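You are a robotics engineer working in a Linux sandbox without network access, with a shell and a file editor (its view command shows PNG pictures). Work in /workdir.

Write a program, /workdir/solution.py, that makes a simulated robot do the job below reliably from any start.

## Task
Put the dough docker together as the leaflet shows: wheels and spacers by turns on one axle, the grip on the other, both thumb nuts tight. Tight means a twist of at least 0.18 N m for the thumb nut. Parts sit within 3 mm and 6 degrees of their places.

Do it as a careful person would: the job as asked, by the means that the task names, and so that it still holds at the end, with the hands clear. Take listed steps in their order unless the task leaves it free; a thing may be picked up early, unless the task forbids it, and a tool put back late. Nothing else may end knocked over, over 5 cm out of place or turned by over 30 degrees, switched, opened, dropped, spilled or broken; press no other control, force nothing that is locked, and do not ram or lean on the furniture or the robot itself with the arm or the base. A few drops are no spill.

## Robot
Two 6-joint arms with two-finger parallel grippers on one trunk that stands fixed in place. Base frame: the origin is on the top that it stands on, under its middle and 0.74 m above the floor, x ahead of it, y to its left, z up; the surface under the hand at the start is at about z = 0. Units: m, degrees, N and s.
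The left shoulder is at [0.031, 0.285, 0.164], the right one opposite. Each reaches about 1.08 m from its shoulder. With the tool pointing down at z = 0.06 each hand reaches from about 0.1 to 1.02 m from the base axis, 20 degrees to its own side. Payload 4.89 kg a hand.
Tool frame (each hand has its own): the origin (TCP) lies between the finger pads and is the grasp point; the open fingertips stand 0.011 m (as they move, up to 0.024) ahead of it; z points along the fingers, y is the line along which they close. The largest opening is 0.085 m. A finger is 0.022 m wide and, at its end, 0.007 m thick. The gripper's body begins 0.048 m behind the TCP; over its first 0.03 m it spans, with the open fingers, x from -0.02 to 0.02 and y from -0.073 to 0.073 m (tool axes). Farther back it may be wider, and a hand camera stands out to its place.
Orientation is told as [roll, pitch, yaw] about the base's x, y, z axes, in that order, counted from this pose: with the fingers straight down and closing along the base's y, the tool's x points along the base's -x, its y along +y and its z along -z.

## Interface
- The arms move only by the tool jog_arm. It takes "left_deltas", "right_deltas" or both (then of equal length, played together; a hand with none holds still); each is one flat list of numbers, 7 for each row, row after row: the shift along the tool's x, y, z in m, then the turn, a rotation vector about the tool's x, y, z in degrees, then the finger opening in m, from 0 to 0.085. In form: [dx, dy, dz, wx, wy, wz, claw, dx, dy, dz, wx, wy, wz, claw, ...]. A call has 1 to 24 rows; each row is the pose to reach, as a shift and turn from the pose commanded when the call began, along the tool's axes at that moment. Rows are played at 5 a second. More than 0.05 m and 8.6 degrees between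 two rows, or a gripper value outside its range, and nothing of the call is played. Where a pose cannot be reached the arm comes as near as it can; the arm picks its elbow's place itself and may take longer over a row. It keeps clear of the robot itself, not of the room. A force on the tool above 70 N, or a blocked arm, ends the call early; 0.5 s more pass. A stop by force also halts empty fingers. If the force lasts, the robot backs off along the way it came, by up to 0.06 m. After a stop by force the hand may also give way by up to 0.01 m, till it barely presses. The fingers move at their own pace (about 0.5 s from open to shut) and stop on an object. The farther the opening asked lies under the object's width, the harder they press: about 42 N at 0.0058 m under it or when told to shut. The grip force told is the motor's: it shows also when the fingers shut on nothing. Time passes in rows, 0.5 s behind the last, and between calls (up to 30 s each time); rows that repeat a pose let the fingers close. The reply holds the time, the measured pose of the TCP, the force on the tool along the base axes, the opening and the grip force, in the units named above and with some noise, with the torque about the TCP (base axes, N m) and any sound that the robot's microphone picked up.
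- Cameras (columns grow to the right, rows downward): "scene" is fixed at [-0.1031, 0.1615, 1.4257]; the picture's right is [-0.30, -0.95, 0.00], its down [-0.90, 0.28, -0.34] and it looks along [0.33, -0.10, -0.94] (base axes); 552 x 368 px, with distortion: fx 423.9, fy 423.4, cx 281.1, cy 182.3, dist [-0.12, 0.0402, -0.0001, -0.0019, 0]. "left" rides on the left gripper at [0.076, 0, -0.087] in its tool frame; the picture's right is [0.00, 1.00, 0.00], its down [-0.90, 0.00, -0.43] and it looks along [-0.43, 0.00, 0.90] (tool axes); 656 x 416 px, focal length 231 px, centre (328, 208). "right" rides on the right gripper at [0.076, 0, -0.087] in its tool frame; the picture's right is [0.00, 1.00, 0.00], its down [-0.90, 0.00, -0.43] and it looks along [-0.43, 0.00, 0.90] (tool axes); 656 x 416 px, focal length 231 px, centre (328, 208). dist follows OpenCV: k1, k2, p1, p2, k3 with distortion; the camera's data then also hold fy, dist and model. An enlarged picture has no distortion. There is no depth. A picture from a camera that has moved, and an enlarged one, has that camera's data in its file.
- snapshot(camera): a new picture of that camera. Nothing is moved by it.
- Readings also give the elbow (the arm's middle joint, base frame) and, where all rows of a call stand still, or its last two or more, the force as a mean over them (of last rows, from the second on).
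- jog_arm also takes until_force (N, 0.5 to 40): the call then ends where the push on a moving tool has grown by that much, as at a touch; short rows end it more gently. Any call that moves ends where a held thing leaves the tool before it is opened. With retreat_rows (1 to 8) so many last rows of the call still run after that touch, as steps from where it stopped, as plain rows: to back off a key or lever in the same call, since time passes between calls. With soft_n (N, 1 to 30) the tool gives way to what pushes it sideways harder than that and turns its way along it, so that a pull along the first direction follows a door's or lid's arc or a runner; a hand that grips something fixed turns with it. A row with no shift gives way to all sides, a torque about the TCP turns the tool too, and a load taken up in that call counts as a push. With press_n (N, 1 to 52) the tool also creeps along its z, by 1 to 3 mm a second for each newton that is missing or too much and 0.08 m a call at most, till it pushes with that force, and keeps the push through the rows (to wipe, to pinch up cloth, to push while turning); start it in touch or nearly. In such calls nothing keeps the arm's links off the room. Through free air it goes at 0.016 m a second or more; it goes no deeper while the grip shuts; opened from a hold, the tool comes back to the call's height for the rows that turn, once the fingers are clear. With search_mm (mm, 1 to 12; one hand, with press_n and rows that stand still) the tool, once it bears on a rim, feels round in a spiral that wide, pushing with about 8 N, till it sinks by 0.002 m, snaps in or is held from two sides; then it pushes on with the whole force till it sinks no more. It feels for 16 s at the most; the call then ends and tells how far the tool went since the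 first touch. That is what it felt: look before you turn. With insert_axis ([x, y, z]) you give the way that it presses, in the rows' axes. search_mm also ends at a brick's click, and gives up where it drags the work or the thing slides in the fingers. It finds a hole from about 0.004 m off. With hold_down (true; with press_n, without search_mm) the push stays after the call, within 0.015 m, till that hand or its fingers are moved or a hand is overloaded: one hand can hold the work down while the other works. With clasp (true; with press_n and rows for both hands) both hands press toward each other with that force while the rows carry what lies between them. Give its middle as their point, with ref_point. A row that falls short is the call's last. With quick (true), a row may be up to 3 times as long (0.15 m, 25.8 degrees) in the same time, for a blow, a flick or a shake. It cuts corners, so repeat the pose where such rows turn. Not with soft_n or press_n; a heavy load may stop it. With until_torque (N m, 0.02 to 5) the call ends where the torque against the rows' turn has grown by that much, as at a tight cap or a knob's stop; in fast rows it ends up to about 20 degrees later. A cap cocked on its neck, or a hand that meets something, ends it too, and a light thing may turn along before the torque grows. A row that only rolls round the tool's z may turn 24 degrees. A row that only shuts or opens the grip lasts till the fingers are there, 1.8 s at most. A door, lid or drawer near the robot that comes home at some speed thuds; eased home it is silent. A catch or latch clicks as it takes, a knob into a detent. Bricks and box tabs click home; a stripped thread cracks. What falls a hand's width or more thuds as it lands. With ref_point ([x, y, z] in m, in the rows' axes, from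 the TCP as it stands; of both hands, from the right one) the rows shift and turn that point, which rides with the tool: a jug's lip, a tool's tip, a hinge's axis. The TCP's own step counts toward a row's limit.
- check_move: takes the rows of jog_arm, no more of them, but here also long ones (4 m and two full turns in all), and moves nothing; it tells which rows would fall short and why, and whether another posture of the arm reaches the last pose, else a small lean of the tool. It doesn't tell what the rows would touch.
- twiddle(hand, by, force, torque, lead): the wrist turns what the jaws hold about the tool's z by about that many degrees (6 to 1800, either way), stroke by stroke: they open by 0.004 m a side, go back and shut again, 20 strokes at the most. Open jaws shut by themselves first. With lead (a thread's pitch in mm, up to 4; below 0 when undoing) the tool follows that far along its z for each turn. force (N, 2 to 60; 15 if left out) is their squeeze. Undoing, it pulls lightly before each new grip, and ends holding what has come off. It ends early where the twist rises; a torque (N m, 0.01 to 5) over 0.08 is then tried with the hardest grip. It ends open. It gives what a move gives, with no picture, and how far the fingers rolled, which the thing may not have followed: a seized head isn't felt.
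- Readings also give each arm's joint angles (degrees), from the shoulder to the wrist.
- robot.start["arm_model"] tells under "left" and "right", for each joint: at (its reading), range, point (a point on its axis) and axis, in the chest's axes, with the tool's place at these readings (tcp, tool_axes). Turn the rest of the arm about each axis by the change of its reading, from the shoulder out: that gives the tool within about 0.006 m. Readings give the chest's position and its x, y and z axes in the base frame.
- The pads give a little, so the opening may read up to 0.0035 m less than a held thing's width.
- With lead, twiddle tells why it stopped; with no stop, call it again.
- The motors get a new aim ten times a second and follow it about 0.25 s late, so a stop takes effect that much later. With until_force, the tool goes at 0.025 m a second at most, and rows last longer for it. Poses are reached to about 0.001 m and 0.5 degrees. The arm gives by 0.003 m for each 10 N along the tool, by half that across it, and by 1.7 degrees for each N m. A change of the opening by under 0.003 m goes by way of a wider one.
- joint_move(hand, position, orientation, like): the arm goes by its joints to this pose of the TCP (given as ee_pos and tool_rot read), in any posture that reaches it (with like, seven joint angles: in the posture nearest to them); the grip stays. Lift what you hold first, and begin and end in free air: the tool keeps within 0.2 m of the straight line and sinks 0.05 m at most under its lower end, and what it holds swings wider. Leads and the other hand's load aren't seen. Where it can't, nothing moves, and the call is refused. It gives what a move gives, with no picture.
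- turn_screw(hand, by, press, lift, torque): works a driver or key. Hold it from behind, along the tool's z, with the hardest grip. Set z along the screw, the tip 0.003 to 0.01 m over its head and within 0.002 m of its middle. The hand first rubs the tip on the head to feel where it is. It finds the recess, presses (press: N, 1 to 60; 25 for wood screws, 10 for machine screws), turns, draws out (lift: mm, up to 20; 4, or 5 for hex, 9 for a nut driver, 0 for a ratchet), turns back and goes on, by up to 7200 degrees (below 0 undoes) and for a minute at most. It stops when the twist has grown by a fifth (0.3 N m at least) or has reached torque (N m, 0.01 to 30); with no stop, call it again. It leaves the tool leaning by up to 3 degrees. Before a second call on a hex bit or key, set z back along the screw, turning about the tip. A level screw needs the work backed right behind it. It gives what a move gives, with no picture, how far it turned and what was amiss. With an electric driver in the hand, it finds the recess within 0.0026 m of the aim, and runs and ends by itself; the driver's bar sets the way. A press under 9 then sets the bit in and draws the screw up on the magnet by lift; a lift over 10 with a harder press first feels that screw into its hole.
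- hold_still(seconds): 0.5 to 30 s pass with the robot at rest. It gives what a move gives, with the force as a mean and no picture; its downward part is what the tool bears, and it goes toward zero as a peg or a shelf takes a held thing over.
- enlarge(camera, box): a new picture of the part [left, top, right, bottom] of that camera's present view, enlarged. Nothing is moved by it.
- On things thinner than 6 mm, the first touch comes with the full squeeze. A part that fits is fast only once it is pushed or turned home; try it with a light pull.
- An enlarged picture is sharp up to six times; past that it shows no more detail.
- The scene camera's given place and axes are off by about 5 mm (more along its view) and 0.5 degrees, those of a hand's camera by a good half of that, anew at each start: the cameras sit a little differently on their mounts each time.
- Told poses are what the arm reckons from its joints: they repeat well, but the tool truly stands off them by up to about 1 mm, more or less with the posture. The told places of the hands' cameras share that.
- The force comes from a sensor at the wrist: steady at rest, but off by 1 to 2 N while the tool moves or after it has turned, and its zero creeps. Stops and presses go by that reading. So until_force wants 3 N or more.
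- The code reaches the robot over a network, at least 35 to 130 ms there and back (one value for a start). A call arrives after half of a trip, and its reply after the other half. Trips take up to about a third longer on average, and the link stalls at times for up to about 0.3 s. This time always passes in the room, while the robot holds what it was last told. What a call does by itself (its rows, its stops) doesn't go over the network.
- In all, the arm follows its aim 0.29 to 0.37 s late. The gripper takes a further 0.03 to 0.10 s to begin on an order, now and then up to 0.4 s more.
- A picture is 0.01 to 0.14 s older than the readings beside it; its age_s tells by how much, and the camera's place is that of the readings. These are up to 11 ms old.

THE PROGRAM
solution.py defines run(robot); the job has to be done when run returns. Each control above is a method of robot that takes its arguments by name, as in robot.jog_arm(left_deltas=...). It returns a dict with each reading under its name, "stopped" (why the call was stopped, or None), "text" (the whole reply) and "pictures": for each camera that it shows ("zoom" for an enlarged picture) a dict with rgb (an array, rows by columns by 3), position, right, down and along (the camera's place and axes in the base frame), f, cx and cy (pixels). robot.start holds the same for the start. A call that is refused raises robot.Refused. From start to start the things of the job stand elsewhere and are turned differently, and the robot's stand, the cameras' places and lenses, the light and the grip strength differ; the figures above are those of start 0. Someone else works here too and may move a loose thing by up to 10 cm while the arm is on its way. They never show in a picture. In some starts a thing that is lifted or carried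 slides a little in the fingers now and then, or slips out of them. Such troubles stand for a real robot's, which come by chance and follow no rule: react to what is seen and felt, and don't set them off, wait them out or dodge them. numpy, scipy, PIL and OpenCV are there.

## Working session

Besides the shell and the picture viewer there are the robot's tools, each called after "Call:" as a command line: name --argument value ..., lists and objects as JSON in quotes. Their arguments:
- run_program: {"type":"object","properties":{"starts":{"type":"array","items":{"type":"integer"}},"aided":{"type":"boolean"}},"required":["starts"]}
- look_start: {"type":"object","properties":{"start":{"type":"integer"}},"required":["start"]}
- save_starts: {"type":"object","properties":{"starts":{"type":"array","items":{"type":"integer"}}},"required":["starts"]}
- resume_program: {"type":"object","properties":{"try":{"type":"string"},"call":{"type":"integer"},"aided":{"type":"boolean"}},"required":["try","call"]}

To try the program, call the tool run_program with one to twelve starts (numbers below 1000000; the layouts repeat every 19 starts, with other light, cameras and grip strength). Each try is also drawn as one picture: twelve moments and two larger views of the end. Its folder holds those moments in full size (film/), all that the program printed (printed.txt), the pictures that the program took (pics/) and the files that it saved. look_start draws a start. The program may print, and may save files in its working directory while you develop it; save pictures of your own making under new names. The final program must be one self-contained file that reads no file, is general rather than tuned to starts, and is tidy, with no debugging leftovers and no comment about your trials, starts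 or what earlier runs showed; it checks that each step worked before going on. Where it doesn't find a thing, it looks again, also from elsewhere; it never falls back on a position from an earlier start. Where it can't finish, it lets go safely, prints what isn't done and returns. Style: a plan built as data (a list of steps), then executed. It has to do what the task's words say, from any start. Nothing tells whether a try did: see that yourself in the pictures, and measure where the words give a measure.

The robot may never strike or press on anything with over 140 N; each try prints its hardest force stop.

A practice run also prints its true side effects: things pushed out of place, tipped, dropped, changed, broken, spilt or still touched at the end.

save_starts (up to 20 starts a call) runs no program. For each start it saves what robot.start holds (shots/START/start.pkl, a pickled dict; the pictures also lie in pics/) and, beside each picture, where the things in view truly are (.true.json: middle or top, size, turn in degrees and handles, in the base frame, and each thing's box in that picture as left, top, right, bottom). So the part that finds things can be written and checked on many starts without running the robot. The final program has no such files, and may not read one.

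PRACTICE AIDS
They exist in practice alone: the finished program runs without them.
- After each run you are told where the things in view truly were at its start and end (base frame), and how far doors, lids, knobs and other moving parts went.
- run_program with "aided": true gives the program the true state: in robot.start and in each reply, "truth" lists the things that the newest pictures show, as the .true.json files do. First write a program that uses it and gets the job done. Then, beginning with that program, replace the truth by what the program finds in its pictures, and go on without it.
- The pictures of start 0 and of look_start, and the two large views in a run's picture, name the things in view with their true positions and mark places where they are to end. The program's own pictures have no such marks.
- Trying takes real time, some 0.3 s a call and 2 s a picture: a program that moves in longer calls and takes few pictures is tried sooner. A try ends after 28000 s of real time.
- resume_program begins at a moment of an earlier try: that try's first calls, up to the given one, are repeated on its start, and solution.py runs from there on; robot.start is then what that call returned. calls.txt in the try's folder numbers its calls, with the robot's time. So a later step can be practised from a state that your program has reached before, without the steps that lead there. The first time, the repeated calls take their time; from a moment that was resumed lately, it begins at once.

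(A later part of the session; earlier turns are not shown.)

Call:
run_program --starts '[122,116,132,99,103,113,127]' --aided true

```text
start 122: the program ran to its end; ended at 1011 s after 660 calls; force stops 0; side effects: none; picture: runs/024_start122/film.png
truly, at the start (base frame, m): docker frame middle [0.308, -0.039, 0.063], turned 0.0 degrees; spiked wheel middle [0.305, 0.337, 0.008], turned 85.0 degrees; spacer middle [0.269, -0.094, 0.01], turned -12.0 degrees; spiked wheel middle [0.182, 0.199, 0.008], turned -79.0 degrees; spacer middle [0.122, -0.12, 0.007], turned 122.0 degrees; spiked wheel middle [0.332, 0.206, 0.02], turned -88.0 degrees; spacer middle [0.169, -0.272, 0.007], turned -123.0 degrees; spiked wheel middle [0.339, 0.107, 0.02], turned 4.0 degrees; wooden grip middle [0.36, -0.272, 0.064], turned -91.0 degrees; side plate middle [0.446, -0.204, 0.027], turned -91.0 degrees; thumb nut middle [0.358, -0.122, 0.02], turned -133.0 degrees; thumb nut middle [0.333, -0.172, 0.02], turned -109.0 degrees; dough docker leaflet middle [0.606, -0.016, 0.133], turned -90.0 degrees; drying board middle [0.361, 0.179, 0.006], turned -88.0 degrees; drying board middle [0.361, -0.217, 0.019], turned -91.0 degrees; rack foot middle [0.645, 0.4, 0.013], turned -90.0 degrees
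truly, at the end (base frame, m): docker frame middle [0.321, -0.125, 0.035], turned 4.0 degrees; spiked wheel middle [0.273, -0.139, 0.04], turned 147.0 degrees; spacer middle [0.275, -0.154, 0.042], turned 23.0 degrees; spiked wheel middle [0.276, -0.168, 0.045], turned -168.0 degrees; spacer middle [0.27, -0.095, 0.03], turned 123.0 degrees; spiked wheel middle [0.269, -0.08, 0.028], turned -34.0 degrees; spacer middle [0.273, -0.125, 0.036], turned -149.0 degrees; spiked wheel middle [0.271, -0.109, 0.034], turned 7.0 degrees; wooden grip middle [0.14, -0.222, 0.014], turned -154.0 degrees; side plate middle [0.446, -0.204, 0.027], turned -91.0 degrees; thumb nut middle [0.352, -0.131, 0.02], turned -133.0 degrees; thumb nut middle [0.333, -0.172, 0.02], turned -109.0 degrees; drying board middle [0.361, -0.217, 0.019], turned -91.0 degrees; drying board middle [0.361, 0.179, 0.006], turned -88.0 degrees; rack foot middle [0.645, 0.4, 0.013], turned -90.0 degrees
38 slide on: wheel, wheel axle, 5 mm up: the left hand did not arrive: stopped in row 10 (left hand): the held thing left the tool; the commanded pose is now the measured one
332 slide on: grip, grip axle, 5 mm up: the right hand did not arrive: it fell short
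336 slide on: grip, grip axle, 5 mm up: the frame is not where it was
419 slide on: grip, grip axle, 5 mm up: the frame is not where it was
502 slide on: grip, grip axle, 5 mm up: the frame is not where it was
585 slide on: grip, grip axle, 5 mm up: the frame is not where it was
658 slide on: grip, grip axle, 5 mm up: the right hand did not arrive: stopped in row 8 (right hand): the held thing left the tool; the commanded pose is now the measured one
660 NOT done, slide on: grip, grip axle, 5 mm up
660 NOT done, slide on: side plate, axles, 109 mm up
660 NOT done, screw on: nut, wheel axle, 114 mm up
660 NOT done, screw on: nut, grip axle, 114 mm up
660 end after 7 steps; sim 1011 cpu 400 real 1809 mem 581

start 116: the program ran to its end; ended at 1061 s after 679 calls; force stops 0; side effects: none; picture: runs/024_start116/film.png
truly, at the start (base frame, m): docker frame middle [0.095, 0.123, 0.063], turned -94.0 degrees; spiked wheel middle [0.168, 0.346, 0.015], turned 127.0 degrees; spacer middle [0.279, 0.111, 0.007], turned 73.0 degrees; spiked wheel middle [0.23, 0.242, 0.02], turned -79.0 degrees; spacer middle [0.255, -0.173, 0.019], turned -20.0 degrees; spiked wheel middle [0.348, 0.421, 0.008], turned -135.0 degrees; spacer middle [0.242, -0.239, 0.019], turned -1.0 degrees; spiked wheel middle [0.326, 0.219, 0.02], turned -9.0 degrees; wooden grip middle [0.393, -0.236, 0.064], turned 135.0 degrees; side plate middle [0.394, -0.134, 0.027], turned -91.0 degrees; thumb nut middle [0.355, 0.005, 0.008], turned 9.0 degrees; thumb nut middle [0.304, -0.156, 0.02], turned 94.0 degrees; dough docker leaflet middle [0.557, 0.106, 0.133], turned -92.0 degrees; drying board middle [0.305, 0.29, 0.006], turned -90.0 degrees; rack foot middle [0.595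, 0.5, 0.013], turned -90.0 degrees; drying board middle [0.309, -0.147, 0.019], turned -91.0 degrees
truly, at the end (base frame, m): docker frame middle [0.096, 0.119, 0.063], turned -100.0 degrees; spiked wheel middle [0.104, 0.167, 0.1], turned 140.0 degrees; spiked wheel middle [0.105, 0.167, 0.013], turned -85.0 degrees; spiked wheel middle [0.105, 0.167, 0.042], turned -127.0 degrees; spiked wheel middle [0.104, 0.167, 0.071], turned -24.0 degrees; wooden grip middle [0.088, 0.072, 0.057], turned -147.0 degrees; side plate middle [0.097, 0.119, 0.112], turned -100.0 degrees; thumb nut middle [0.105, 0.167, 0.122], turned -4.0 degrees; thumb nut middle [0.088, 0.072, 0.122], turned 30.0 degrees; drying board middle [0.305, 0.29, 0.006], turned -90.0 degrees; rack foot middle [0.595, 0.5, 0.013], turned -90.0 degrees; drying board middle [0.309, -0.147, 0.019], turned -91.0 degrees
679 end after 11 steps; sim 1061 cpu 165 real 2785 mem 361

start 132: the program ran to its end; ended at 769 s after 519 calls; force stops 0; side effects: none; picture: runs/024_start132/film.png
truly, at the start (base frame, m): docker frame middle [0.375, 0.16, 0.063], turned -48.0 degrees; spacer middle [0.259, 0.004, 0.019], turned -136.0 degrees; spiked wheel middle [0.232, 0.311, 0.02], turned -164.0 degrees; spacer middle [0.258, -0.126, 0.019], turned 14.0 degrees; spiked wheel middle [0.381, 0.428, 0.02], turned -131.0 degrees; spacer middle [0.174, -0.194, 0.007], turned 143.0 degrees; spiked wheel middle [0.371, 0.3, 0.02], turned -60.0 degrees; wooden grip middle [0.394, -0.175, 0.064], turned 133.0 degrees; side plate middle [0.44, -0.065, 0.027], turned -90.0 degrees; thumb nut middle [0.288, 0.03, 0.012], turned -156.0 degrees; thumb nut middle [0.33, -0.024, 0.02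], turned -62.0 degrees; dough docker leaflet middle [0.607, 0.13, 0.133], turned -92.0 degrees; drying board middle [0.355, -0.08, 0.019], turned -90.0 degrees; rack foot middle [0.645, 0.55, 0.013], turned -90.0 degrees; drying board middle [0.354, 0.349, 0.006], turned -93.0 degrees
truly, at the end (base frame, m): docker frame middle [0.378, 0.157, 0.063], turned -50.0 degrees; spiked wheel middle [0.348, 0.194, 0.1], turned -52.0 degrees; spiked wheel middle [0.348, 0.194, 0.013], turned -154.0 degrees; spiked wheel middle [0.348, 0.194, 0.071], turned -125.0 degrees; spacer middle [0.348, 0.194, 0.085], turned 148.0 degrees; spiked wheel middle [0.347, 0.194, 0.042], turned -47.0 degrees; wooden grip middle [0.409, 0.12, 0.057], turned -150.0 degrees; side plate middle [0.379, 0.157, 0.112], turned -50.0 degrees; thumb nut middle [0.409, 0.12, 0.122], turned -99.0 degrees; thumb nut middle [0.348, 0.194, 0.122], turned 81.0 degrees; drying board middle [0.354, 0.349, 0.006], turned -93.0 degrees; rack foot middle [0.645, 0.55, 0.013], turned -90.0 degrees
519 end after 11 steps; sim 769 cpu 143 real 2055 mem 358

start 99: the program ran to its end; ended at 1093 s after 698 calls; force stops 0; side effects: none; picture: runs/024_start99/film.png
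truly, at the start (base frame, m): docker frame middle [0.445, 0.036, 0.063], turned 95.0 degrees; spiked wheel middle [0.206, 0.348, 0.016], turned 10.0 degrees; spacer middle [0.348, -0.02, 0.007], turned -19.0 degrees; spiked wheel middle [0.271, 0.26, 0.02], turned -120.0 degrees; spacer middle [0.119, -0.078, 0.007], turned 180.0 degrees; spiked wheel middle [0.335, 0.384, 0.011], turned 80.0 degrees; spacer middle [0.277, -0.246, 0.019], turned 9.0 degrees; spiked wheel middle [0.399, 0.234, 0.02], turned 135.0 degrees; wooden grip middle [0.357, -0.223, 0.064], turned -89.0 degrees; side plate middle [0.441, -0.152, 0.027], turned -89.0 degrees; thumb nut middle [0.297, -0.09, 0.02], turned -6.0 degrees; thumb nut middle [0.35, -0.127, 0.02], turned -114.0 degrees; dough docker leaflet middle [0.607, 0.023, 0.133], turned -88.0 degrees; drying board middle [0.345, 0.26, 0.006], turned -88.0 degrees; drying board middle [0.356, -0.168, 0.019], turned -89.0 degrees; rack foot middle [0.645, 0.45, 0.013], turned -90.0 degrees
truly, at the end (base frame, m): docker frame middle [0.44, 0.036, 0.063], turned 101.0 degrees; spiked wheel middle [0.449, -0.012, 0.1], turned 90.0 degrees; spacer middle [0.449, -0.012, 0.056], turned 5.0 degrees; spiked wheel middle [0.45, -0.011, 0.042], turned -121.0 degrees; spacer middle [0.449, -0.012, 0.085], turned -150.0 degrees; spiked wheel middle [0.449, -0.012, 0.071], turned -135.0 degrees; spacer middle [0.449, -0.011, 0.027], turned 45.0 degrees; spiked wheel middle [0.449, -0.011, 0.013], turned 146.0 degrees; wooden grip middle [0.431, 0.083, 0.057], turned -110.0 degrees; side plate middle [0.44, 0.036, 0.112], turned 101.0 degrees; thumb nut middle [0.449, -0.011, 0.122], turned 18.0 degrees; thumb nut middle [0.431,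 0.083, 0.122], turned 152.0 degrees; drying board middle [0.345, 0.26, 0.006], turned -88.0 degrees; rack foot middle [0.645, 0.45, 0.013], turned -90.0 degrees; drying board middle [0.356, -0.168, 0.019], turned -89.0 degrees
131 slide on: spacer, wheel axle, 50 mm up: the right hand did not arrive: stopped in row 7 (right hand): the held thing left the tool; the commanded pose is now the measured one
133 slide on: spacer, wheel axle, 50 mm up: the right hand did not arrive: it fell short
228 slide on: wheel, wheel axle, 63 mm up: the left hand did not arrive: stopped in row 9 (left hand): the held thing left the tool; the commanded pose is now the measured one
698 end after 11 steps; sim 1093 cpu 295 real 2344 mem 577

start 103: the program ran to its end; ended at 840 s after 563 calls; force stops 0; side effects: none; picture: runs/024_start103/film.png
truly, at the start (base frame, m): docker frame middle [0.308, -0.039, 0.063], turned 0.0 degrees; spiked wheel middle [0.305, 0.337, 0.008], turned 85.0 degrees; spacer middle [0.269, -0.094, 0.01], turned -12.0 degrees; spiked wheel middle [0.182, 0.199, 0.008], turned -79.0 degrees; spacer middle [0.122, -0.12, 0.007], turned 122.0 degrees; spiked wheel middle [0.332, 0.206, 0.02], turned -88.0 degrees; spacer middle [0.169, -0.272, 0.007], turned -123.0 degrees; spiked wheel middle [0.339, 0.107, 0.02], turned 4.0 degrees; wooden grip middle [0.36, -0.272, 0.064], turned -91.0 degrees; side plate middle [0.446, -0.204, 0.027], turned -91.0 degrees; thumb nut middle [0.358, -0.122, 0.02], turned -133.0 degrees; thumb nut middle [0.333, -0.173, 0.02], turned -109.0 degrees; dough docker leaflet middle [0.606, -0.016, 0.133], turned -90.0 degrees; drying board middle [0.361, 0.179, 0.006], turned -88.0 degrees
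truly, at the end (base frame, m): docker frame middle [0.306, -0.037, 0.063], turned -2.0 degrees; spiked wheel middle [0.258, -0.037, 0.042], turned 119.0 degrees; spacer middle [0.258, -0.036, 0.085], turned 70.0 degrees; spiked wheel middle [0.258, -0.036, 0.071], turned -2.0 degrees; spacer middle [0.259, -0.036, 0.027], turned 139.0 degrees; spiked wheel middle [0.258, -0.036, 0.013], turned -76.0 degrees; spiked wheel middle [0.258, -0.036, 0.1], turned 28.0 degrees; wooden grip middle [0.354, -0.038, 0.057], turned -34.0 degrees; side plate middle [0.306, -0.037, 0.112], turned -2.0 degrees; thumb nut middle [0.354, -0.039, 0.122], turned 139.0 degrees; thumb nut middle [0.258, -0.036, 0.122], turned -58.0 degrees; drying board middle [0.361, -0.217, 0.019], turned -91.0 degrees; drying board middle [0.361, 0.179, 0.006], turned -88.0 degrees; rack foot middle [0.645, 0.4, 0.013], turned -90.0 degrees
563 end after 11 steps; sim 840 cpu 136 real 2119 mem 360

start 113: the program ran to its end; ended at 765 s after 514 calls; force stops 0; side effects: none; picture: runs/024_start113/film.png
truly, at the start (base frame, m): docker frame middle [0.375, 0.16, 0.063], turned -48.0 degrees; spiked wheel middle [0.225, 0.442, 0.016], turned -71.0 degrees; spacer middle [0.259, 0.004, 0.019], turned -136.0 degrees; spiked wheel middle [0.232, 0.311, 0.02], turned -164.0 degrees; spacer middle [0.258, -0.126, 0.019], turned 14.0 degrees; spiked wheel middle [0.381, 0.428, 0.02], turned -131.0 degrees; spacer middle [0.174, -0.194, 0.007], turned 143.0 degrees; spiked wheel middle [0.371, 0.3, 0.02], turned -60.0 degrees; wooden grip middle [0.394, -0.175, 0.064], turned 133.0 degrees; side plate middle [0.44, -0.065, 0.027], turned -90.0 degrees; thumb nut middle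 [0.288, 0.03, 0.012], turned -156.0 degrees; thumb nut middle [0.33, -0.024, 0.02], turned -62.0 degrees; dough docker leaflet middle [0.607, 0.13, 0.133], turned -92.0 degrees; drying board middle [0.354, 0.349, 0.006], turned -93.0 degrees; drying board middle [0.355, -0.08, 0.019], turned -90.0 degrees; rack foot middle [0.645, 0.55, 0.013], turned -90.0 degrees
truly, at the end (base frame, m): docker frame middle [0.374, 0.159, 0.063], turned -51.0 degrees; spiked wheel middle [0.343, 0.197, 0.1], turned -51.0 degrees; spiked wheel middle [0.344, 0.197, 0.071], turned -156.0 degrees; spiked wheel middle [0.343, 0.196, 0.042], turned -126.0 degrees; spacer middle [0.343, 0.197, 0.085], turned 91.0 degrees; spiked wheel middle [0.344, 0.197, 0.013], turned -67.0 degrees; wooden grip middle [0.405, 0.122, 0.057], turned -148.0 degrees; side plate middle [0.374, 0.159, 0.112], turned -51.0 degrees; thumb nut middle [0.405, 0.122, 0.122], turned -101.0 degrees; thumb nut middle [0.344, 0.197, 0.122], turned -107.0 degrees; drying board middle [0.354, 0.349, 0.006], turned -93.0 degrees; rack foot middle [0.645, 0.55, 0.013], turned -90.0 degrees
514 end after 11 steps; sim 765 cpu 127 real 1967 mem 360

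start 127: the program ran to its end; ended at 880 s after 654 calls; force stops 0; side effects: none; picture: runs/024_start127/film.png
truly, at the start (base frame, m): docker frame middle [0.182, 0.003, 0.063], turned 171.0 degrees; spiked wheel middle [0.2, 0.283, 0.008], turned 121.0 degrees; spacer middle [0.33, -0.065, 0.007], turned -30.0 degrees; spiked wheel middle [0.182, 0.183, 0.008], turned -64.0 degrees; spacer middle [0.161, -0.182, 0.007], turned 128.0 degrees; spiked wheel middle [0.376, 0.31, 0.014], turned 160.0 degrees; spacer middle [0.199, -0.281, 0.007], turned 111.0 degrees; spiked wheel middle [0.363, 0.181, 0.02], turned -21.0 degrees; wooden grip middle [0.324, -0.335, 0.064], turned -125.0 degrees; side plate middle [0.445, -0.229, 0.027], turned -89.0 degrees; thumb nut middle [0.376, -0.163, 0.02], turned 65.0 degrees; thumb nut middle [0.314, -0.251, 0.02], turned -26.0 degrees; dough docker leaflet middle [0.602, -0.048, 0.133], turned -90.0 degrees; drying board middle [0.355, 0.19, 0.006], turned -90.0 degrees; drying board middle [0.36, -0.245, 0.019], turned -89.0 degrees; rack foot middle [0.645, 0.4, 0.013], turned -90.0 degrees
truly, at the end (base frame, m): docker frame middle [0.182, 0.002, 0.063], turned 171.0 degrees; spiked wheel middle [0.229, -0.007, 0.042], turned 81.0 degrees; spiked wheel middle [0.23, -0.006, 0.071], turned 20.0 degrees; spiked wheel middle [0.229, -0.007, 0.1], turned 135.0 degrees; spiked wheel middle [0.23, -0.007, 0.013], turned 37.0 degrees; wooden grip middle [0.134, 0.01, 0.057], turned -57.0 degrees; side plate middle [0.201, 0.041, 0.011], turned -133.0 degrees; thumb nut middle [0.376, -0.163, 0.02], turned 65.0 degrees; thumb nut middle [0.314, -0.251, 0.02], turned -26.0 degrees;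 drying board middle [0.36, -0.245, 0.019], turned -89.0 degrees; drying board middle [0.355, 0.19, 0.006], turned -90.0 degrees; rack foot middle [0.645, 0.4, 0.013], turned -90.0 degrees
31 slide on: wheel, wheel axle, 5 mm up: the wheel has been moved
338 slide on: side plate, axles, 109 mm up: the right hand did not arrive: stopped in row 8 (right hand): the held thing left the tool; the commanded pose is now the measured one
451 slide on: side plate, axles, 109 mm up: the left hand did not arrive: stopped in row 7 (left hand): the held thing left the tool; the commanded pose is now the measured one
568 slide on: side plate, axles, 109 mm up: no way to take a side plate
596 slide on: side plate, axles, 109 mm up: no way to take a side plate
624 slide on: side plate, axles, 109 mm up: no way to take a side plate
652 slide on: side plate, axles, 109 mm up: no way to take a side plate
654 NOT done, slide on: side plate, axles, 109 mm up
654 NOT done, screw on: nut, wheel axle, 114 mm up
654 NOT done, screw on: nut, grip axle, 114 mm up
654 end after 8 steps; sim 880 cpu 364 real 1430 mem 580
```

```bash
cd /workdir && wc -l src/*.py && cat src/j_job.py
```

```text
   148 src/a_kin.py
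   152 src/b_solids.py
   160 src/c_shapes.py
   157 src/d_view.py
    53 src/e_calibrate.py
   244 src/f_find.py
   114 src/g_arms.py
   340 src/h_plan.py
   123 src/i_scene.py
   494 src/j_job.py
    45 src/k_run.py
   144 src/x_dev.py
  2174 total


# ---------------------------------------------------------------- the job

SNUG, TIGHT, TWIST = 0.15, 0.21, 0.28  # N m; a thumb nut is tight from 0.18 on
USUAL = 7  # the cost of a grasp that is not worth bettering
DRIFT = 0.003  # N m by which the wrist's sensor may be off for each degree that it has rolled


def first(options, count=12):
    return itertools.islice(options, count)


class Job:
    def __init__(self, robot, plan):
        self.arms, self.scene, self.plan = Arms(robot), None, plan
        self.held = dict.fromkeys(HANDS)  # a part in the tool's axes
        self.taken, self.slack = None, 0.0  # in this step: the last grasp, and by how much the margins are cut
        self.tried = []  # poses of the tool in all grasps so far
        self.stale = True
        self.chance = np.random.default_rng(0)

    # ---- getting about

    def space(self, hand, slack=0.0):
        return Space(hand, self.scene.solids(), self.arms.joints(OTHER[hand]), max(slack, self.slack))

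    def width(self, hand):
        return self.held[hand].shape.width if self.held[hand] else self.arms.claw[hand]

    def go(self, hand, goal, beyond=()):
        """Move to a pose on a clear way, if there is one and the poses beyond it are in reach too."""
        path = self.space(hand).way(self.arms.pose(hand), goal, self.width(hand), self.held[hand])
        while path:
            leg, path = path[:ROWS_PER_CALL - 1], path[ROWS_PER_CALL - 1:]
            if not self.arms.reaches(hand, [*leg[3::4], leg[-1], *(() if path else beyond)]):
                return False
            self.arms.follow(hand, leg)
        return path is not None

    def parks(self, hand):
        space = self.space(hand)
        return sorted((pose_of(hand, *spot) for spot in PARKS), key=lambda pose: -min(space.room([pose], WIDE), 2 * AMPLE))

    def step_aside(self, hand):
        """Move a hand to its side of the table; returns whether there was a way."""
        parks = self.parks(hand)
        return self.arms.pose(hand).gap(parks[0])[0] < 0.01 or any(self.go(hand, pose) for pose in parks)

    def park(self, hand):
        """Move a hand aside, if need be after the other one."""
        if not (self.step_aside(hand) or self.step_aside(OTHER[hand]) and self.step_aside(hand)):
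            raise Setback(f"the {hand} hand finds no way aside")

    def space_when_parked(self, hand, *but):
        return Space(hand, self.scene.solids(*but), joints_for(OTHER[hand], self.parks(OTHER[hand])[0]), self.slack)

    # ---- looking

    def look(self, hand, points=None):
        view = self.arms.view(hand, points)
        view.screens += finger_boxes(self.arms.pose(OTHER[hand]), self.arms.opening(OTHER[hand]))
        if self.held[hand]:
            view.screens += Thing(self.held[hand].shape, view.tool @ self.held[hand].pose).solids()
        return view

    def go_and_face(self, hand, target, points, unlike=(), near=None):
        """Move to where the camera sees the points round a target."""
        joints = self.arms.joints(hand) if near is None else joints_for(hand, near)
        options = lookouts(self.space(hand), joints, target, points, self.width(hand), self.held[hand], unlike)
        if not any(self.go(hand, pose) for pose in first(options)):
            raise Setback(f"the {hand} hand finds no place to look from")

    def first_survey(self):
        """Both hands look over the table together; the same pictures tell where the cameras sit and the leaflet stands."""
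        views = {hand: [] for hand in HANDS}
        for spot in SURVEY:
            ends = {hand: (self.arms.pose(hand), pose_of(hand, *spot)) for hand in HANDS}
            count = max(len(along_joints(hand, *ends[hand])) for hand in HANDS)
            stop = self.arms.play({hand: along_joints(hand, *ends[hand], count) + [ends[hand][1]] for hand in HANDS})
            if stop:
                raise Setback(f"the survey was stopped: {stop}")
            for hand in HANDS:
                views[hand].append(self.look(hand))
        points = {}
        for hand in HANDS:
            self.arms.mount[hand], points[hand] = calibrate(views[hand])
        self.scene = Scene(backdrop(np.vstack(list(points.values()))))
        return sum(views.values(), [])

    def tour(self, spots):
        """Pictures from near those of the spots that the hands can get to, never twice the same."""
        views = []
        for hand in HANDS:
            self.park(OTHER[hand])
            poses = [pose_of(hand, *(spot + self.chance.uniform(-1, 1, 5) * (0.02, 0.02, 0.01, 12, 4))) for spot in spots]
            views += [self.look(hand) for pose in poses if self.go(hand, pose)]
        return views

    def survey(self, step):
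        """Find all that is still needed, from further places too if something is missing, and see whether a lost part fell on its axle."""
        needed = [other.part for other in self.plan if not self.scene or other not in self.scene.fitted]
        wanted = {shape: needed.count(shape) - sum(bool(held and held.shape is shape) for held in self.held.values())
                  for shape in (GRIP, PLATE, WHEEL, SPACER, NUT)}
        views = self.tour(SURVEY) if self.scene else self.first_survey()
        if not self.scene.take_stock(views, wanted):
            self.scene.take_stock(views + self.tour(FURTHER), wanted)
        if not self.scene.docker:
            raise Lost("the frame was not found")
        self.stale = False
        if self.taken and step not in self.scene.fitted and not any(self.held.values()):
            self.look_again(step)

    def inspect(self, hand, part):
        """Look at a loose part closely from two sides."""
        top = part.pose.p + (abs(part.axis[2]) * part.shape.height / 2 + 0.002) * UP
        views = []
        for _ in range(2):
            self.go_and_face(hand, top, top + part.shape.size * np.array(SPIKES), [view.camera.p - top for view in views])
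            if not views:
                self.scene.check_tall(self.look(hand))
            views.append(self.look(hand, surroundings(part, 0.012)))
        found, score = locate(part, views, self.scene.solids(part))
        if score < SURE:
            raise Lost(f"the {part.shape.name} is not where it was")
        part.pose = found.pose
        return views

    def look_at_docker(self, hand, step):
        corners = itertools.product((-0.085, 0.085), (-0.035, 0.035), (step.seat, STUD_TOP))
        return self.look(hand, self.scene.docker.pose.out(list(corners)))

    def see_docker(self, hand, step, near):
        """Measure the docker's pose from a place near a pose of the tool; returns the picture."""
        target = at_height(self.scene.place(step).p, STUD_TOP)
        tops = self.scene.docker.pose.out([[x, y, STUD_TOP + 0.003] for x in (-0.068, 0, 0.068) for y in (-0.02, 0.02)])
        views = []
        for _ in range(3):
            self.go_and_face(hand, target, tops, [view.camera.p - target for view in views], near)
            views.append(self.look_at_docker(hand, step))
            if self.scene.track(views, ends=(0,) if self.scene.fitted else (0, 180)):
                return views[-1]
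        raise Setback("the frame is not in sight")

    def see_held(self, hand):
        """Measure how the part lies between the fingers; returns whether that is about as expected."""
        held = self.held[hand]
        view = self.arms.view(hand, self.arms.pose(hand).out(surroundings(held)))
        found, score = locate_in_hand(held, view)
        if score < LIKELY:
            self.put_back(hand)
            raise Lost(f"the {held.shape.name} does not lie in the hand as it should")
        self.held[hand] = found
        return np.linalg.norm(found.pose.p - held.pose.p) < 3 * MM and angle(found.axis, held.axis) < 6

    def sits_on_axle(self, hand, step, aslant=False):
        """Note how a step's part sits on its axle; returns whether it is there. One that is caught on top counts as loose."""
        self.scene.note(step, None)
        views = []
        for _ in range(3):
            part, tool = Thing(step.part, self.scene.docker.pose @ step.seated().pose), self.arms.pose(hand)
            top = part.pose.p + (step.part.height / 2 + 0.002) * UP
            if views or aslant or angle(tool.R[:, 2], -UP) > 20 or np.linalg.norm((tool.p - top)[:2]) > 0.04:
                self.go_and_face(hand, top, top + step.part.width / 2 * np.array(SPIKES), [UP] + [view.camera.p - top for view in views])
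            views.append(self.look_at_docker(hand, step))
            self.scene.track(views, part.solids())
            found, score = locate_on_axle(Thing(step.part, self.scene.docker.pose @ step.seated().pose), views, self.scene.solids())
            local = self.scene.docker.pose.inverse() @ found.pose
            excess = local.p[2] - step.seated().pose.p[2]
            if score > SURE and step.seat + excess < step.caught + 2 * MM:
                self.scene.note(step, step.seated(excess, bearing(local.R[:, 0]) if step.part is NUT else 0))
                return True
        if score > SURE:
            self.scene.loose.append(found)
        return False

    def look_again(self, step):
        hand = max(HANDS, key=lambda hand: SIDE[hand] * self.scene.place(step).p[1])
        self.park(OTHER[hand])
        self.sits_on_axle(hand, step, aslant=True)

    def see_on_axle(self, hand, step):
        if not self.sits_on_axle(hand, step):
            raise Lost(f"the {step.part.name} is not on the frame")

    # ---- taking a part

    def grasps(self, hand, part, sequel):
        """Grasps of a loose part; sequel gives the ways to go on from a grasp, each with its cost."""
        space, joints, costs = self.space_when_parked(hand, part), self.arms.joints(hand), {}

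        def bonus(grasp):
            key = tuple(np.round(grasp.held.pose.R[:, 0 if part.shape is PLATE else 2], 1))
            if key not in costs:
                costs[key] = next(sequel(space, joints, grasp), [None])[0]
            shyness = sum(4 for pose in self.tried if np.all(np.less(pose.gap(grasp.tool), (0.02, 25))))
            return costs[key] and costs[key] + shyness

        return grasps(space, joints, part, bonus)

    def grasps_to_set(self, hand, part, step):
        """Grasps after which a part can be set on its place."""
        return self.grasps(hand, part, lambda space, joints, grasp: settings(space, joints, grasp.held, self.scene.place(step), step.low))

    def grasps_to_lay(self, hand, part):
        """Grasps after which a part can be laid on free ground."""
        spots = free_spots(self.scene.solids(part), part.shape)
        return self.grasps(hand, part, lambda *grasp: layings(*grasp, spots))

    def choose(self, step):
        """A hand and a loose part for a step: what is set on with the least trouble, else what can be laid elsewhere."""
        def awkwardness(hand, part):
            across, on_top = max(0, -SIDE[hand] * part.pose.p[1]), part.pose.p[2] > SHOULDER
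            return 30 * across + 3 * (1 - abs(part.axis[2])) + 30 * (part in self.scene.doubtful) - 100 * on_top

        def priced(ways):
            return cheapest(options, lambda choice: next(((max(cost - USUAL, 0), choice) for cost, _ in ways(*choice)), None))

        options = [(awkwardness(hand, part), (hand, part)) for part in self.scene.loose if part.shape is step.part for hand in HANDS]
        if not options:
            raise Lost(f"no {step.part.name} was found")
        ranked = itertools.chain(priced(lambda *choice: self.grasps_to_set(*choice, step)), priced(self.grasps_to_lay))
        return next(ranked, min(options, key=lambda option: option[0]))[1]

    def take(self, step):
        """Get a part for a step into a hand; one that can't be set on from where it lies is laid elsewhere first."""
        for _ in range(4):
            hand, part = self.choose(step)
            self.park(OTHER[hand])
            self.arms.claw[hand] = WIDE
            views = self.inspect(hand, part)
            if self.pick(hand, part, views, self.grasps_to_set(hand, part, step)):
                return hand
            if not self.pick(hand, part, views, self.grasps_to_lay(hand, part)):
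                self.slack = min(self.slack + 2 * MM, 4 * MM)
            elif not self.lay_down(hand):
                self.put_back(hand)
        raise Setback(f"no way to take a {step.part.name}")

    def pick(self, hand, part, views, options):
        """Take up an inspected part by the first of the grasps that the hand gets to; returns whether there was one."""
        for _, grasp in first(options):
            self.arms.claw[hand] = grasp.opening
            if self.go(hand, backed_off(grasp.tool, APPROACH), [grasp.tool, grasp.tool.shifted(grasp.lift[-1])]):
                break
        else:
            return False
        self.tried.append(grasp.tool)
        solids, view = self.scene.solids(part), self.look(hand, surroundings(part))
        found = settle(part, views + [view], solids)
        if match(found, [view], solids) < LIKELY:
            raise Lost(f"the {part.shape.name} has been moved")
        grasp.tool = found.pose @ part.pose.inverse() @ grasp.tool
        self.reach_for(hand, part.shape, grasp.tool)
        self.shut_on(hand, part.shape, grasp.tool)
        self.scene.loose.remove(part)
        self.held[hand], self.taken = Thing(part.shape, self.arms.pose(hand).inverse() @ grasp.tool @ grasp.held.pose), grasp
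        self.arms.follow(hand, along_line(self.arms.pose(hand), grasp.tool.shifted(grasp.lift[0]), 0.008)
                         + [grasp.tool.shifted(shift) for shift in grasp.lift[1:]])
        if not self.grips(hand, part.shape):
            raise Lost(f"the {part.shape.name} has slipped from the fingers")
        return True

    def reach_for(self, hand, shape, tool):
        """Bring the open fingers round a part."""
        self.arms.line(hand, backed_off(tool, 0.022))
        if self.arms.feel(hand, tool, 6) and self.arms.pose(hand).gap(tool)[0] > 2 * MM:
            raise Lost(f"the fingers met something on their way to the {shape.name}")

    def shut_on(self, hand, shape, tool):
        self.arms.line(hand, tool)
        opening = self.arms.claw[hand]
        self.arms.set_claw(hand, SHUT)
        if not self.grips(hand, shape):
            self.arms.set_claw(hand, opening)
            raise Lost(f"the fingers did not shut on the {shape.name}")

    def grips(self, hand, shape):
        return abs(self.arms.opening(hand) - shape.width) < 3.5 * MM

    def let_go(self, hand, shape):
        """Open the fingers a little and draw them off."""
        self.held[hand] = None
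        self.arms.set_claw(hand, shape.width + 0.01)
        self.arms.line(hand, backed_off(self.arms.pose(hand), APPROACH), 0.015)

    def set_down(self, hand, tool):
        """Lower the held part from above a pose of the tool till it touches, and leave it there."""
        held = self.held[hand]
        if not self.arms.feel(hand, tool.shifted(8 * MM * UP), 5):
            self.arms.feel(hand, tool.shifted(-2 * MM * UP), 5, 2 * MM)
        self.scene.loose.append(Thing(held.shape, self.arms.pose(hand) @ held.pose))
        self.let_go(hand, held.shape)

    def lay_down(self, hand):
        """Set the held part down on free ground; returns whether there was a way."""
        spots = free_spots(self.scene.solids(), self.held[hand].shape)
        for _, tool in first(layings(self.space(hand), self.arms.joints(hand), self.taken, spots)):
            if self.go(hand, tool.shifted(0.05 * UP), [tool]):
                self.set_down(hand, tool)
                return True
        return False

    def put_back(self, hand):
        """Set the held part down where it was taken, or else on free ground."""
        tool, lift = self.taken.tool, self.taken.lift
        if self.go(hand, tool.shifted(lift[-1])):
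            self.arms.line(hand, tool.shifted(lift[0]), 0.015)
            self.set_down(hand, tool)
        elif not self.lay_down(hand):
            raise Setback(f"no place to set the {self.held[hand].shape.name} down")

    # ---- putting a part on

    def setting(self, hand, step):
        """Ways to lower the held part on the step's place."""
        options = settings(self.space(hand, MM), self.arms.joints(hand), self.held[hand], self.scene.place(step), step.low)
        options = [choice for _, choice in first(options, 6)]
        if not options:
            self.put_back(hand)
            raise Setback(f"no way to set the {step.part.name} on")
        return options

    def go_over_place(self, hand, step):
        for place, lowest in self.setting(hand, step):
            if self.go(hand, tool_for(self.held[hand], place, HOVER), [tool_for(self.held[hand], place, lowest)]):
                return place, lowest
        raise Setback(f"no way to bring the {step.part.name} over its place")

    def hover(self, hand, step):
        """Bring the held part right over its place; returns that place and how low the part can be taken."""
        for _ in range(2):  # where the close picture does not bear the frame's pose out, that is measured once more
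            place, _ = self.setting(hand, step)[0]
            view = self.see_docker(hand, step, tool_for(self.held[hand], place, HOVER))
            for _ in range(3):
                place, lowest = self.go_over_place(hand, step)
                if self.see_held(hand):
                    break
            with suppress(Lost):
                self.scene.track([view, self.look_at_docker(hand, step)])
                break
        seen = self.scene.place(step)
        return seen if step.part is PLATE else Pose(seen.p, place.R), lowest

    def lower(self, hand, step, place, lowest):
        """Lower the held part till it touches; where it is caught on the axle's end, press a little, then feel round for the way."""
        held = self.held[hand]

        def caught():
            return self.grips(hand, held.shape) and (self.arms.pose(hand) @ held.pose).p[2] - held.shape.height / 2 > step.caught

        for height in (HOVER - 4 * MM, STUD_TOP + 2 * MM):
            self.arms.line(hand, tool_for(held, place, height))
        for force in (5, 9):
            self.arms.feel(hand, tool_for(held, place, lowest - MM), force, np.clip((STUD_TOP - lowest) / 20, MM, 3 * MM))
            if not caught():
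                return
        self.arms.search(hand)
        if caught():
            raise Setback(f"the {held.shape.name} does not go on")

    def put_on(self, step):
        """Take a part and set it on the frame."""
        hand = next((hand for hand in HANDS if self.held[hand]), None) or self.take(step)
        self.park(OTHER[hand])
        self.lower(hand, step, *self.hover(hand, step))
        self.let_go(hand, step.part)
        self.see_on_axle(hand, step)

    def slide_on(self, step):
        if step in self.scene.fitted:
            self.look_again(step)
        if step not in self.scene.fitted:
            self.put_on(step)
        if abs(self.scene.excess(step)) > 3 * MM:
            raise Setback(f"the {step.part.name} is not on its seat")
        self.scene.note(step, step.seated())

    # ---- screwing a nut on

    def screw_on(self, step):
        if step not in self.scene.fitted:
            self.put_on(step)
        brace = next(other for other in self.plan if other.axle != step.axle)
        team = self.hold_frame(step, brace)
        self.go_over_nut(step, team)
        self.see_on_axle(team.hand, step)
        self.go_over_nut(step, team)
        tight = self.run_down(step, team)
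        self.let_go(team.hand, NUT)
        self.see_on_axle(team.hand, step)
        self.step_aside(team.hand)
        self.let_go(OTHER[team.hand], brace.part)
        if not tight or self.scene.excess(step) > 2 * MM:
            raise Setback("the nut is not tight yet")
        self.scene.note(step, step.seated())

    def on_nut(self, step, yaw):
        """The pose of the upright tool with its pads on the nut's rim."""
        nut = self.scene.docker.pose @ self.scene.fitted[step].pose
        return Pose(nut.p + (fingertip(NUT.width) - 2 * MM) * UP, tool_down(yaw))

    def over_nut(self, step, team):
        return [backed_off(self.on_nut(step, yaw), APPROACH) for yaw in np.linspace(team.first_yaw, team.last_yaw, 4)]

    def go_over_nut(self, step, team):
        self.arms.claw[team.hand] = HOLDS[NUT].opening
        if not any(self.go(team.hand, pose) for pose in self.over_nut(step, team)):
            raise Setback("no way to the nut")

    def hold_frame(self, step, brace):
        """Take hold of the part of another step, so that the frame can't turn with a nut and the other hand gets to that."""
        spaces = {hand: self.space_when_parked(hand) for hand in HANDS}
        joints = {hand: self.arms.joints(hand) for hand in HANDS}
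        point, post = self.on_nut(step, 0).p - self.scene.excess(step) * UP, self.scene.place(brace).p
        for team in first(teamworks(spaces, joints, point, post, brace.part), 30):
            helper = OTHER[team.hand]
            space = Space(team.hand, self.scene.solids(), joints_for(helper, team.hold))
            if any(space.way(self.parks(team.hand)[0], pose, HOLDS[NUT].opening) for pose in self.over_nut(step, team)):
                self.park(team.hand)
                self.arms.claw[helper] = HOLDS[brace.part].opening
                if self.go(helper, backed_off(team.hold, APPROACH), [team.hold]):
                    break
        else:
            raise Setback("no way to hold the frame while the nut is turned")
        self.scene.check_tall(self.look(helper))
        self.reach_for(helper, brace.part, team.hold)
        self.shut_on(helper, brace.part, team.hold)
        return team

    def run_down(self, step, team):
        """Turn a nut stroke by stroke, slowly once it is snug; returns whether it came tight."""
        hand, flats = team.hand, bearing((self.scene.docker.pose @ self.scene.fitted[step].pose).R[:, 0]) + 15
        yaw = team.last_yaw + (bearing(-self.arms.pose(hand).R[:, 0]) - team.last_yaw + 10) % 360 - 10
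        self.reach_for(hand, NUT, self.on_nut(step, yaw))
        total, snug, tight = 0, False, False
        while not tight and total < 360 * (THREAD / PITCH + 3):
            self.arms.claw[hand] = HOLDS[NUT].opening
            start = team.first_yaw - (team.first_yaw - flats) % 30
            self.arms.roll(hand, yaw - start, wait=4)
            zero, sweep = self.arms.twist(hand), min(start - team.last_yaw, 300)
            self.shut_on(hand, NUT, self.on_nut(step, start))
            if snug:
                tight, snug = self.wring(hand, sweep, zero), False
            else:
                snug = self.spin(hand, sweep)
            turned = (start - bearing(-self.arms.pose(hand).R[:, 0]) + 15) % 360 - 15
            yaw = flats = start - turned
            total += max(turned, 30)
            self.scene.note(step, step.seated(max(self.scene.excess(step) - PITCH * turned / 360, 0)))
        return tight

    def spin(self, hand, sweep):
        """Turn a nut fast, in parts too short for the sensor to drift far; returns whether it came snug."""
        count = int(np.ceil(sweep / 100))
        part = sweep / count
        return any(self.arms.roll(hand, part, wait=1, sink=PITCH * part / 360, until_torque=SNUG) for _ in range(count))

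    def wring(self, hand, sweep, zero):
        """Turn a nut on in small steps till the twist is ample, unless it runs free or the pads slip; returns whether it is tight."""
        most = 0
        for turned in range(3, int(min(sweep, 60)), 3):
            self.arms.roll(hand, 3)
            twist = self.arms.twist(hand) - zero - DRIFT * turned
            most = max(most, twist)
            if most > TWIST or twist < most - 0.08 or (turned > 6 and most < SNUG / 3):
                break
        return most > TIGHT

    # ---- when things go wrong

    def withdraw(self):
        """Raise the hands clear of the parts, and note what they have lost."""
        for hand in HANDS:
            if self.held[hand] and not self.grips(hand, self.held[hand].shape):
                self.held[hand], self.stale = None, True
            tool = self.arms.pose(hand)
            if not self.held[hand] and tool.p[2] < 0.16:
                if self.arms.claw[hand] == SHUT:
                    self.arms.set_claw(hand, min(self.arms.opening(hand) + 0.01, WIDE))
                self.arms.play({hand: along_line(tool, backed_off(tool, APPROACH), 0.015)})
                tool = self.arms.pose(hand)
            if underside(tool, self.held[hand]) < HOVER:
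                self.arms.play({hand: along_line(tool, tool.shifted((HOVER - underside(tool, self.held[hand])) * UP), 0.015)})
            self.arms.claw[hand] = SHUT if self.held[hand] else WIDE

    def finish(self):
        """Set down what the hands hold, and move them aside."""
        self.withdraw()
        for hand in HANDS:
            if self.held[hand]:
                self.put_back(hand)
        for hand in HANDS:
            self.park(hand)
```

```bash
cd /workdir && cat src/g_arms.py src/k_run.py
```

```text
# ---------------------------------------------------------------- moving the arms

WIDE, SHUT = 0.085, 0.0
ROWS_PER_CALL = 22  # they turn the tool by less than half a turn


def along_line(start, end, step=0.04):
    distance, degrees = start.gap(end)
    count = int(max(1, np.ceil(distance / step), np.ceil(degrees / 8)))
    return [start.toward(end, k / count) for k in range(1, count + 1)]


def along_joints(hand, start, end, count=1):
    """At least count poses, each a row's length from the last, on which the joints turn evenly."""
    first, last = joints_for(hand, start, 10), joints_for(hand, end)
    while first is not None and last is not None:
        poses = [forward(hand, q) for q in np.linspace(first, last, count + 1)]
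        longest = np.max([np.divide(a.gap(b), (0.042, 8.0)) for a, b in zip(poses, poses[1:])])
        if longest <= 1:
            return poses[1:]
        count = int(np.ceil(count * longest))
    return None


class Arms:
    """The two arms with their cameras, told by poses in the base frame."""

    def __init__(self, robot):
        self.robot = robot
        self.readings = robot.hold_still(seconds=0.5)
        self.claw = {hand: WIDE for hand in HANDS}
        self.mount = {hand: CAMERA_MOUNT for hand in HANDS}

    def read(self, hand, name):
        return np.array(self.readings[f"{hand}_{name}"], float)

    def pose(self, hand):
        return Pose(self.read(hand, "ee_pos"), Rot.from_euler("xyz", self.read(hand, "tool_rot"), degrees=True).as_matrix() @ DOWN)

    def joints(self, hand):
        return np.delete(self.read(hand, "joint angles"), 2)

    def opening(self, hand):
        return float(self.read(hand, "opening"))

    def twist(self, hand):
        """The torque on the tool about the upright."""
        return self.read(hand, "ft_torque")[2]

    def rows(self, hand, start, poses):
        steps = [start.inverse() @ pose for pose in poses]
        return [float(x) for step in steps for x in (*step.p, *Rot.from_matrix(step.R).as_rotvec(degrees=True), self.claw[hand])]

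    def play(self, paths, **options):
        """Move one hand or both through equally many poses; returns why they were stopped, if they were."""
        for k in range(0, len(next(iter(paths.values()))), ROWS_PER_CALL):
            deltas = {f"{hand}_deltas": self.rows(hand, path[k - 1] if k else self.pose(hand), path[k:k + ROWS_PER_CALL])
                      for hand, path in paths.items()}
            self.readings = self.robot.jog_arm(**deltas, **options)
            if self.readings["stopped"]:
                return self.readings["stopped"]
        return None

    def follow(self, hand, path):
        """Move through free air, and come to rest."""
        stop = self.play({hand: path + path[-1:]})
        if stop or np.any(np.greater(self.pose(hand).gap(path[-1]), (5 * MM, 3))):
            raise Setback(f"the {hand} hand did not arrive: {stop or 'it fell short'}")

    def line(self, hand, goal, step=0.04):
        self.follow(hand, along_line(self.pose(hand), goal, step))

    def feel(self, hand, goal, force, step=0.005):
        """Move slowly toward a pose; returns whether a touch ended the move."""
        return bool(self.play({hand: along_line(self.pose(hand), goal, step) + [goal]}, until_force=force))

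    def roll(self, hand, degrees, wait=0, sink=0.0, **options):
        """Turn the tool about its own axis, after some rows in which it may sink; returns why it was stopped, if it was."""
        angles = [0] * wait + list(np.linspace(0, degrees, int(np.ceil(abs(degrees) / 24)) + 1)[1:])
        rows = [float(x) for a in angles for x in (0, 0, sink, 0, 0, a, self.claw[hand])]
        self.readings = self.robot.jog_arm(**{f"{hand}_deltas": rows}, **options)
        return self.readings["stopped"]

    def search(self, hand):
        """Press down lightly and feel round in a small spiral till the tool sinks."""
        down = [float(x) for x in -UP @ self.pose(hand).R]
        self.play({hand: [self.pose(hand)] * 2}, press_n=6, search_mm=2, insert_axis=down)

    def set_claw(self, hand, opening):
        self.claw[hand] = opening
        self.play({hand: [self.pose(hand)]})

    def reaches(self, hand, poses):
        """Whether the robot, too, finds that the hand gets to these poses one after the other."""
        reply = self.robot.check_move(**{f"{hand}_deltas": self.rows(hand, self.pose(hand), poses)})
        return not reply.get(f"{hand} hand would fall short")

    def view(self, hand, points=None):
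        """A picture from the hand's camera, enlarged so far that it still holds the points."""
        if points is None:
            reply = self.robot.snapshot(camera=hand)
        else:
            whole = self.robot.start["pictures"][hand]
            size, local = np.array(whole["rgb"].shape[1::-1]), (self.pose(hand) @ self.mount[hand]).into(points)
            pixels = np.clip(size / 2 + whole["f"] * local[:, :2] / np.maximum(local[:, 2:], 0.01), 0, size)
            half = size / 2 * np.clip((np.ptp(pixels, axis=0) / size).max(), 0.2, 1)
            centre = np.clip((pixels.min(axis=0) + pixels.max(axis=0)) / 2, half, size - half)
            reply = self.robot.enlarge(camera=hand, box=[int(round(x)) for x in (*(centre - half), *(centre + half))])
        self.readings = {**self.readings, **reply}
        picture = reply["pictures"][hand if points is None else "zoom"]
        axes = Rot.from_matrix(np.column_stack([picture["right"], picture["down"], picture["along"]])).as_matrix()
        return View(picture, Pose(self.pose(hand).p, axes @ CAMERA_MOUNT.R.T), self.mount[hand], self.opening(hand))


# ---------------------------------------------------------------- the plan

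TRIES = 6


def build_plan():
    """The leaflet's steps, in its order."""
    plan, height = [], BASE_TOP
    for part in (WHEEL, SPACER) * 3 + (WHEEL,):
        plan.append(Step("slide_on", part, "wheel axle", height))
        height += part.height
    plan += [Step("slide_on", GRIP, "grip axle", BASE_TOP), Step("slide_on", PLATE, "axles", SHOULDER)]
    return plan + [Step("screw_on", NUT, axle, SHOULDER + PLATE.height) for axle in AXLES]


def carry_out(job, step):
    """Try a step till it has worked; returns whether it has."""
    job.taken, job.slack = None, 0.0
    for attempt in range(TRIES):
        try:
            if attempt:
                job.withdraw()
            if job.stale:
                job.survey(step)
            getattr(job, step.action)(step)
            return True
        except Exception as trouble:  # after a refused call or a fault as well, the step is tried afresh
            print(f"{step}: {trouble}")
            job.stale |= type(trouble) is not Setback
    return False


def run(robot):
    plan = build_plan()
    job, todo = Job(robot, plan), list(plan)
    while todo and carry_out(job, todo[0]):
        print(f"done, {todo.pop(0)}")
    try:
        job.finish()
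    except (Setback, robot.Refused) as trouble:
        print(f"the hands could not be moved aside: {trouble}")
    for step in todo:
        print(f"NOT done, {step}")
```

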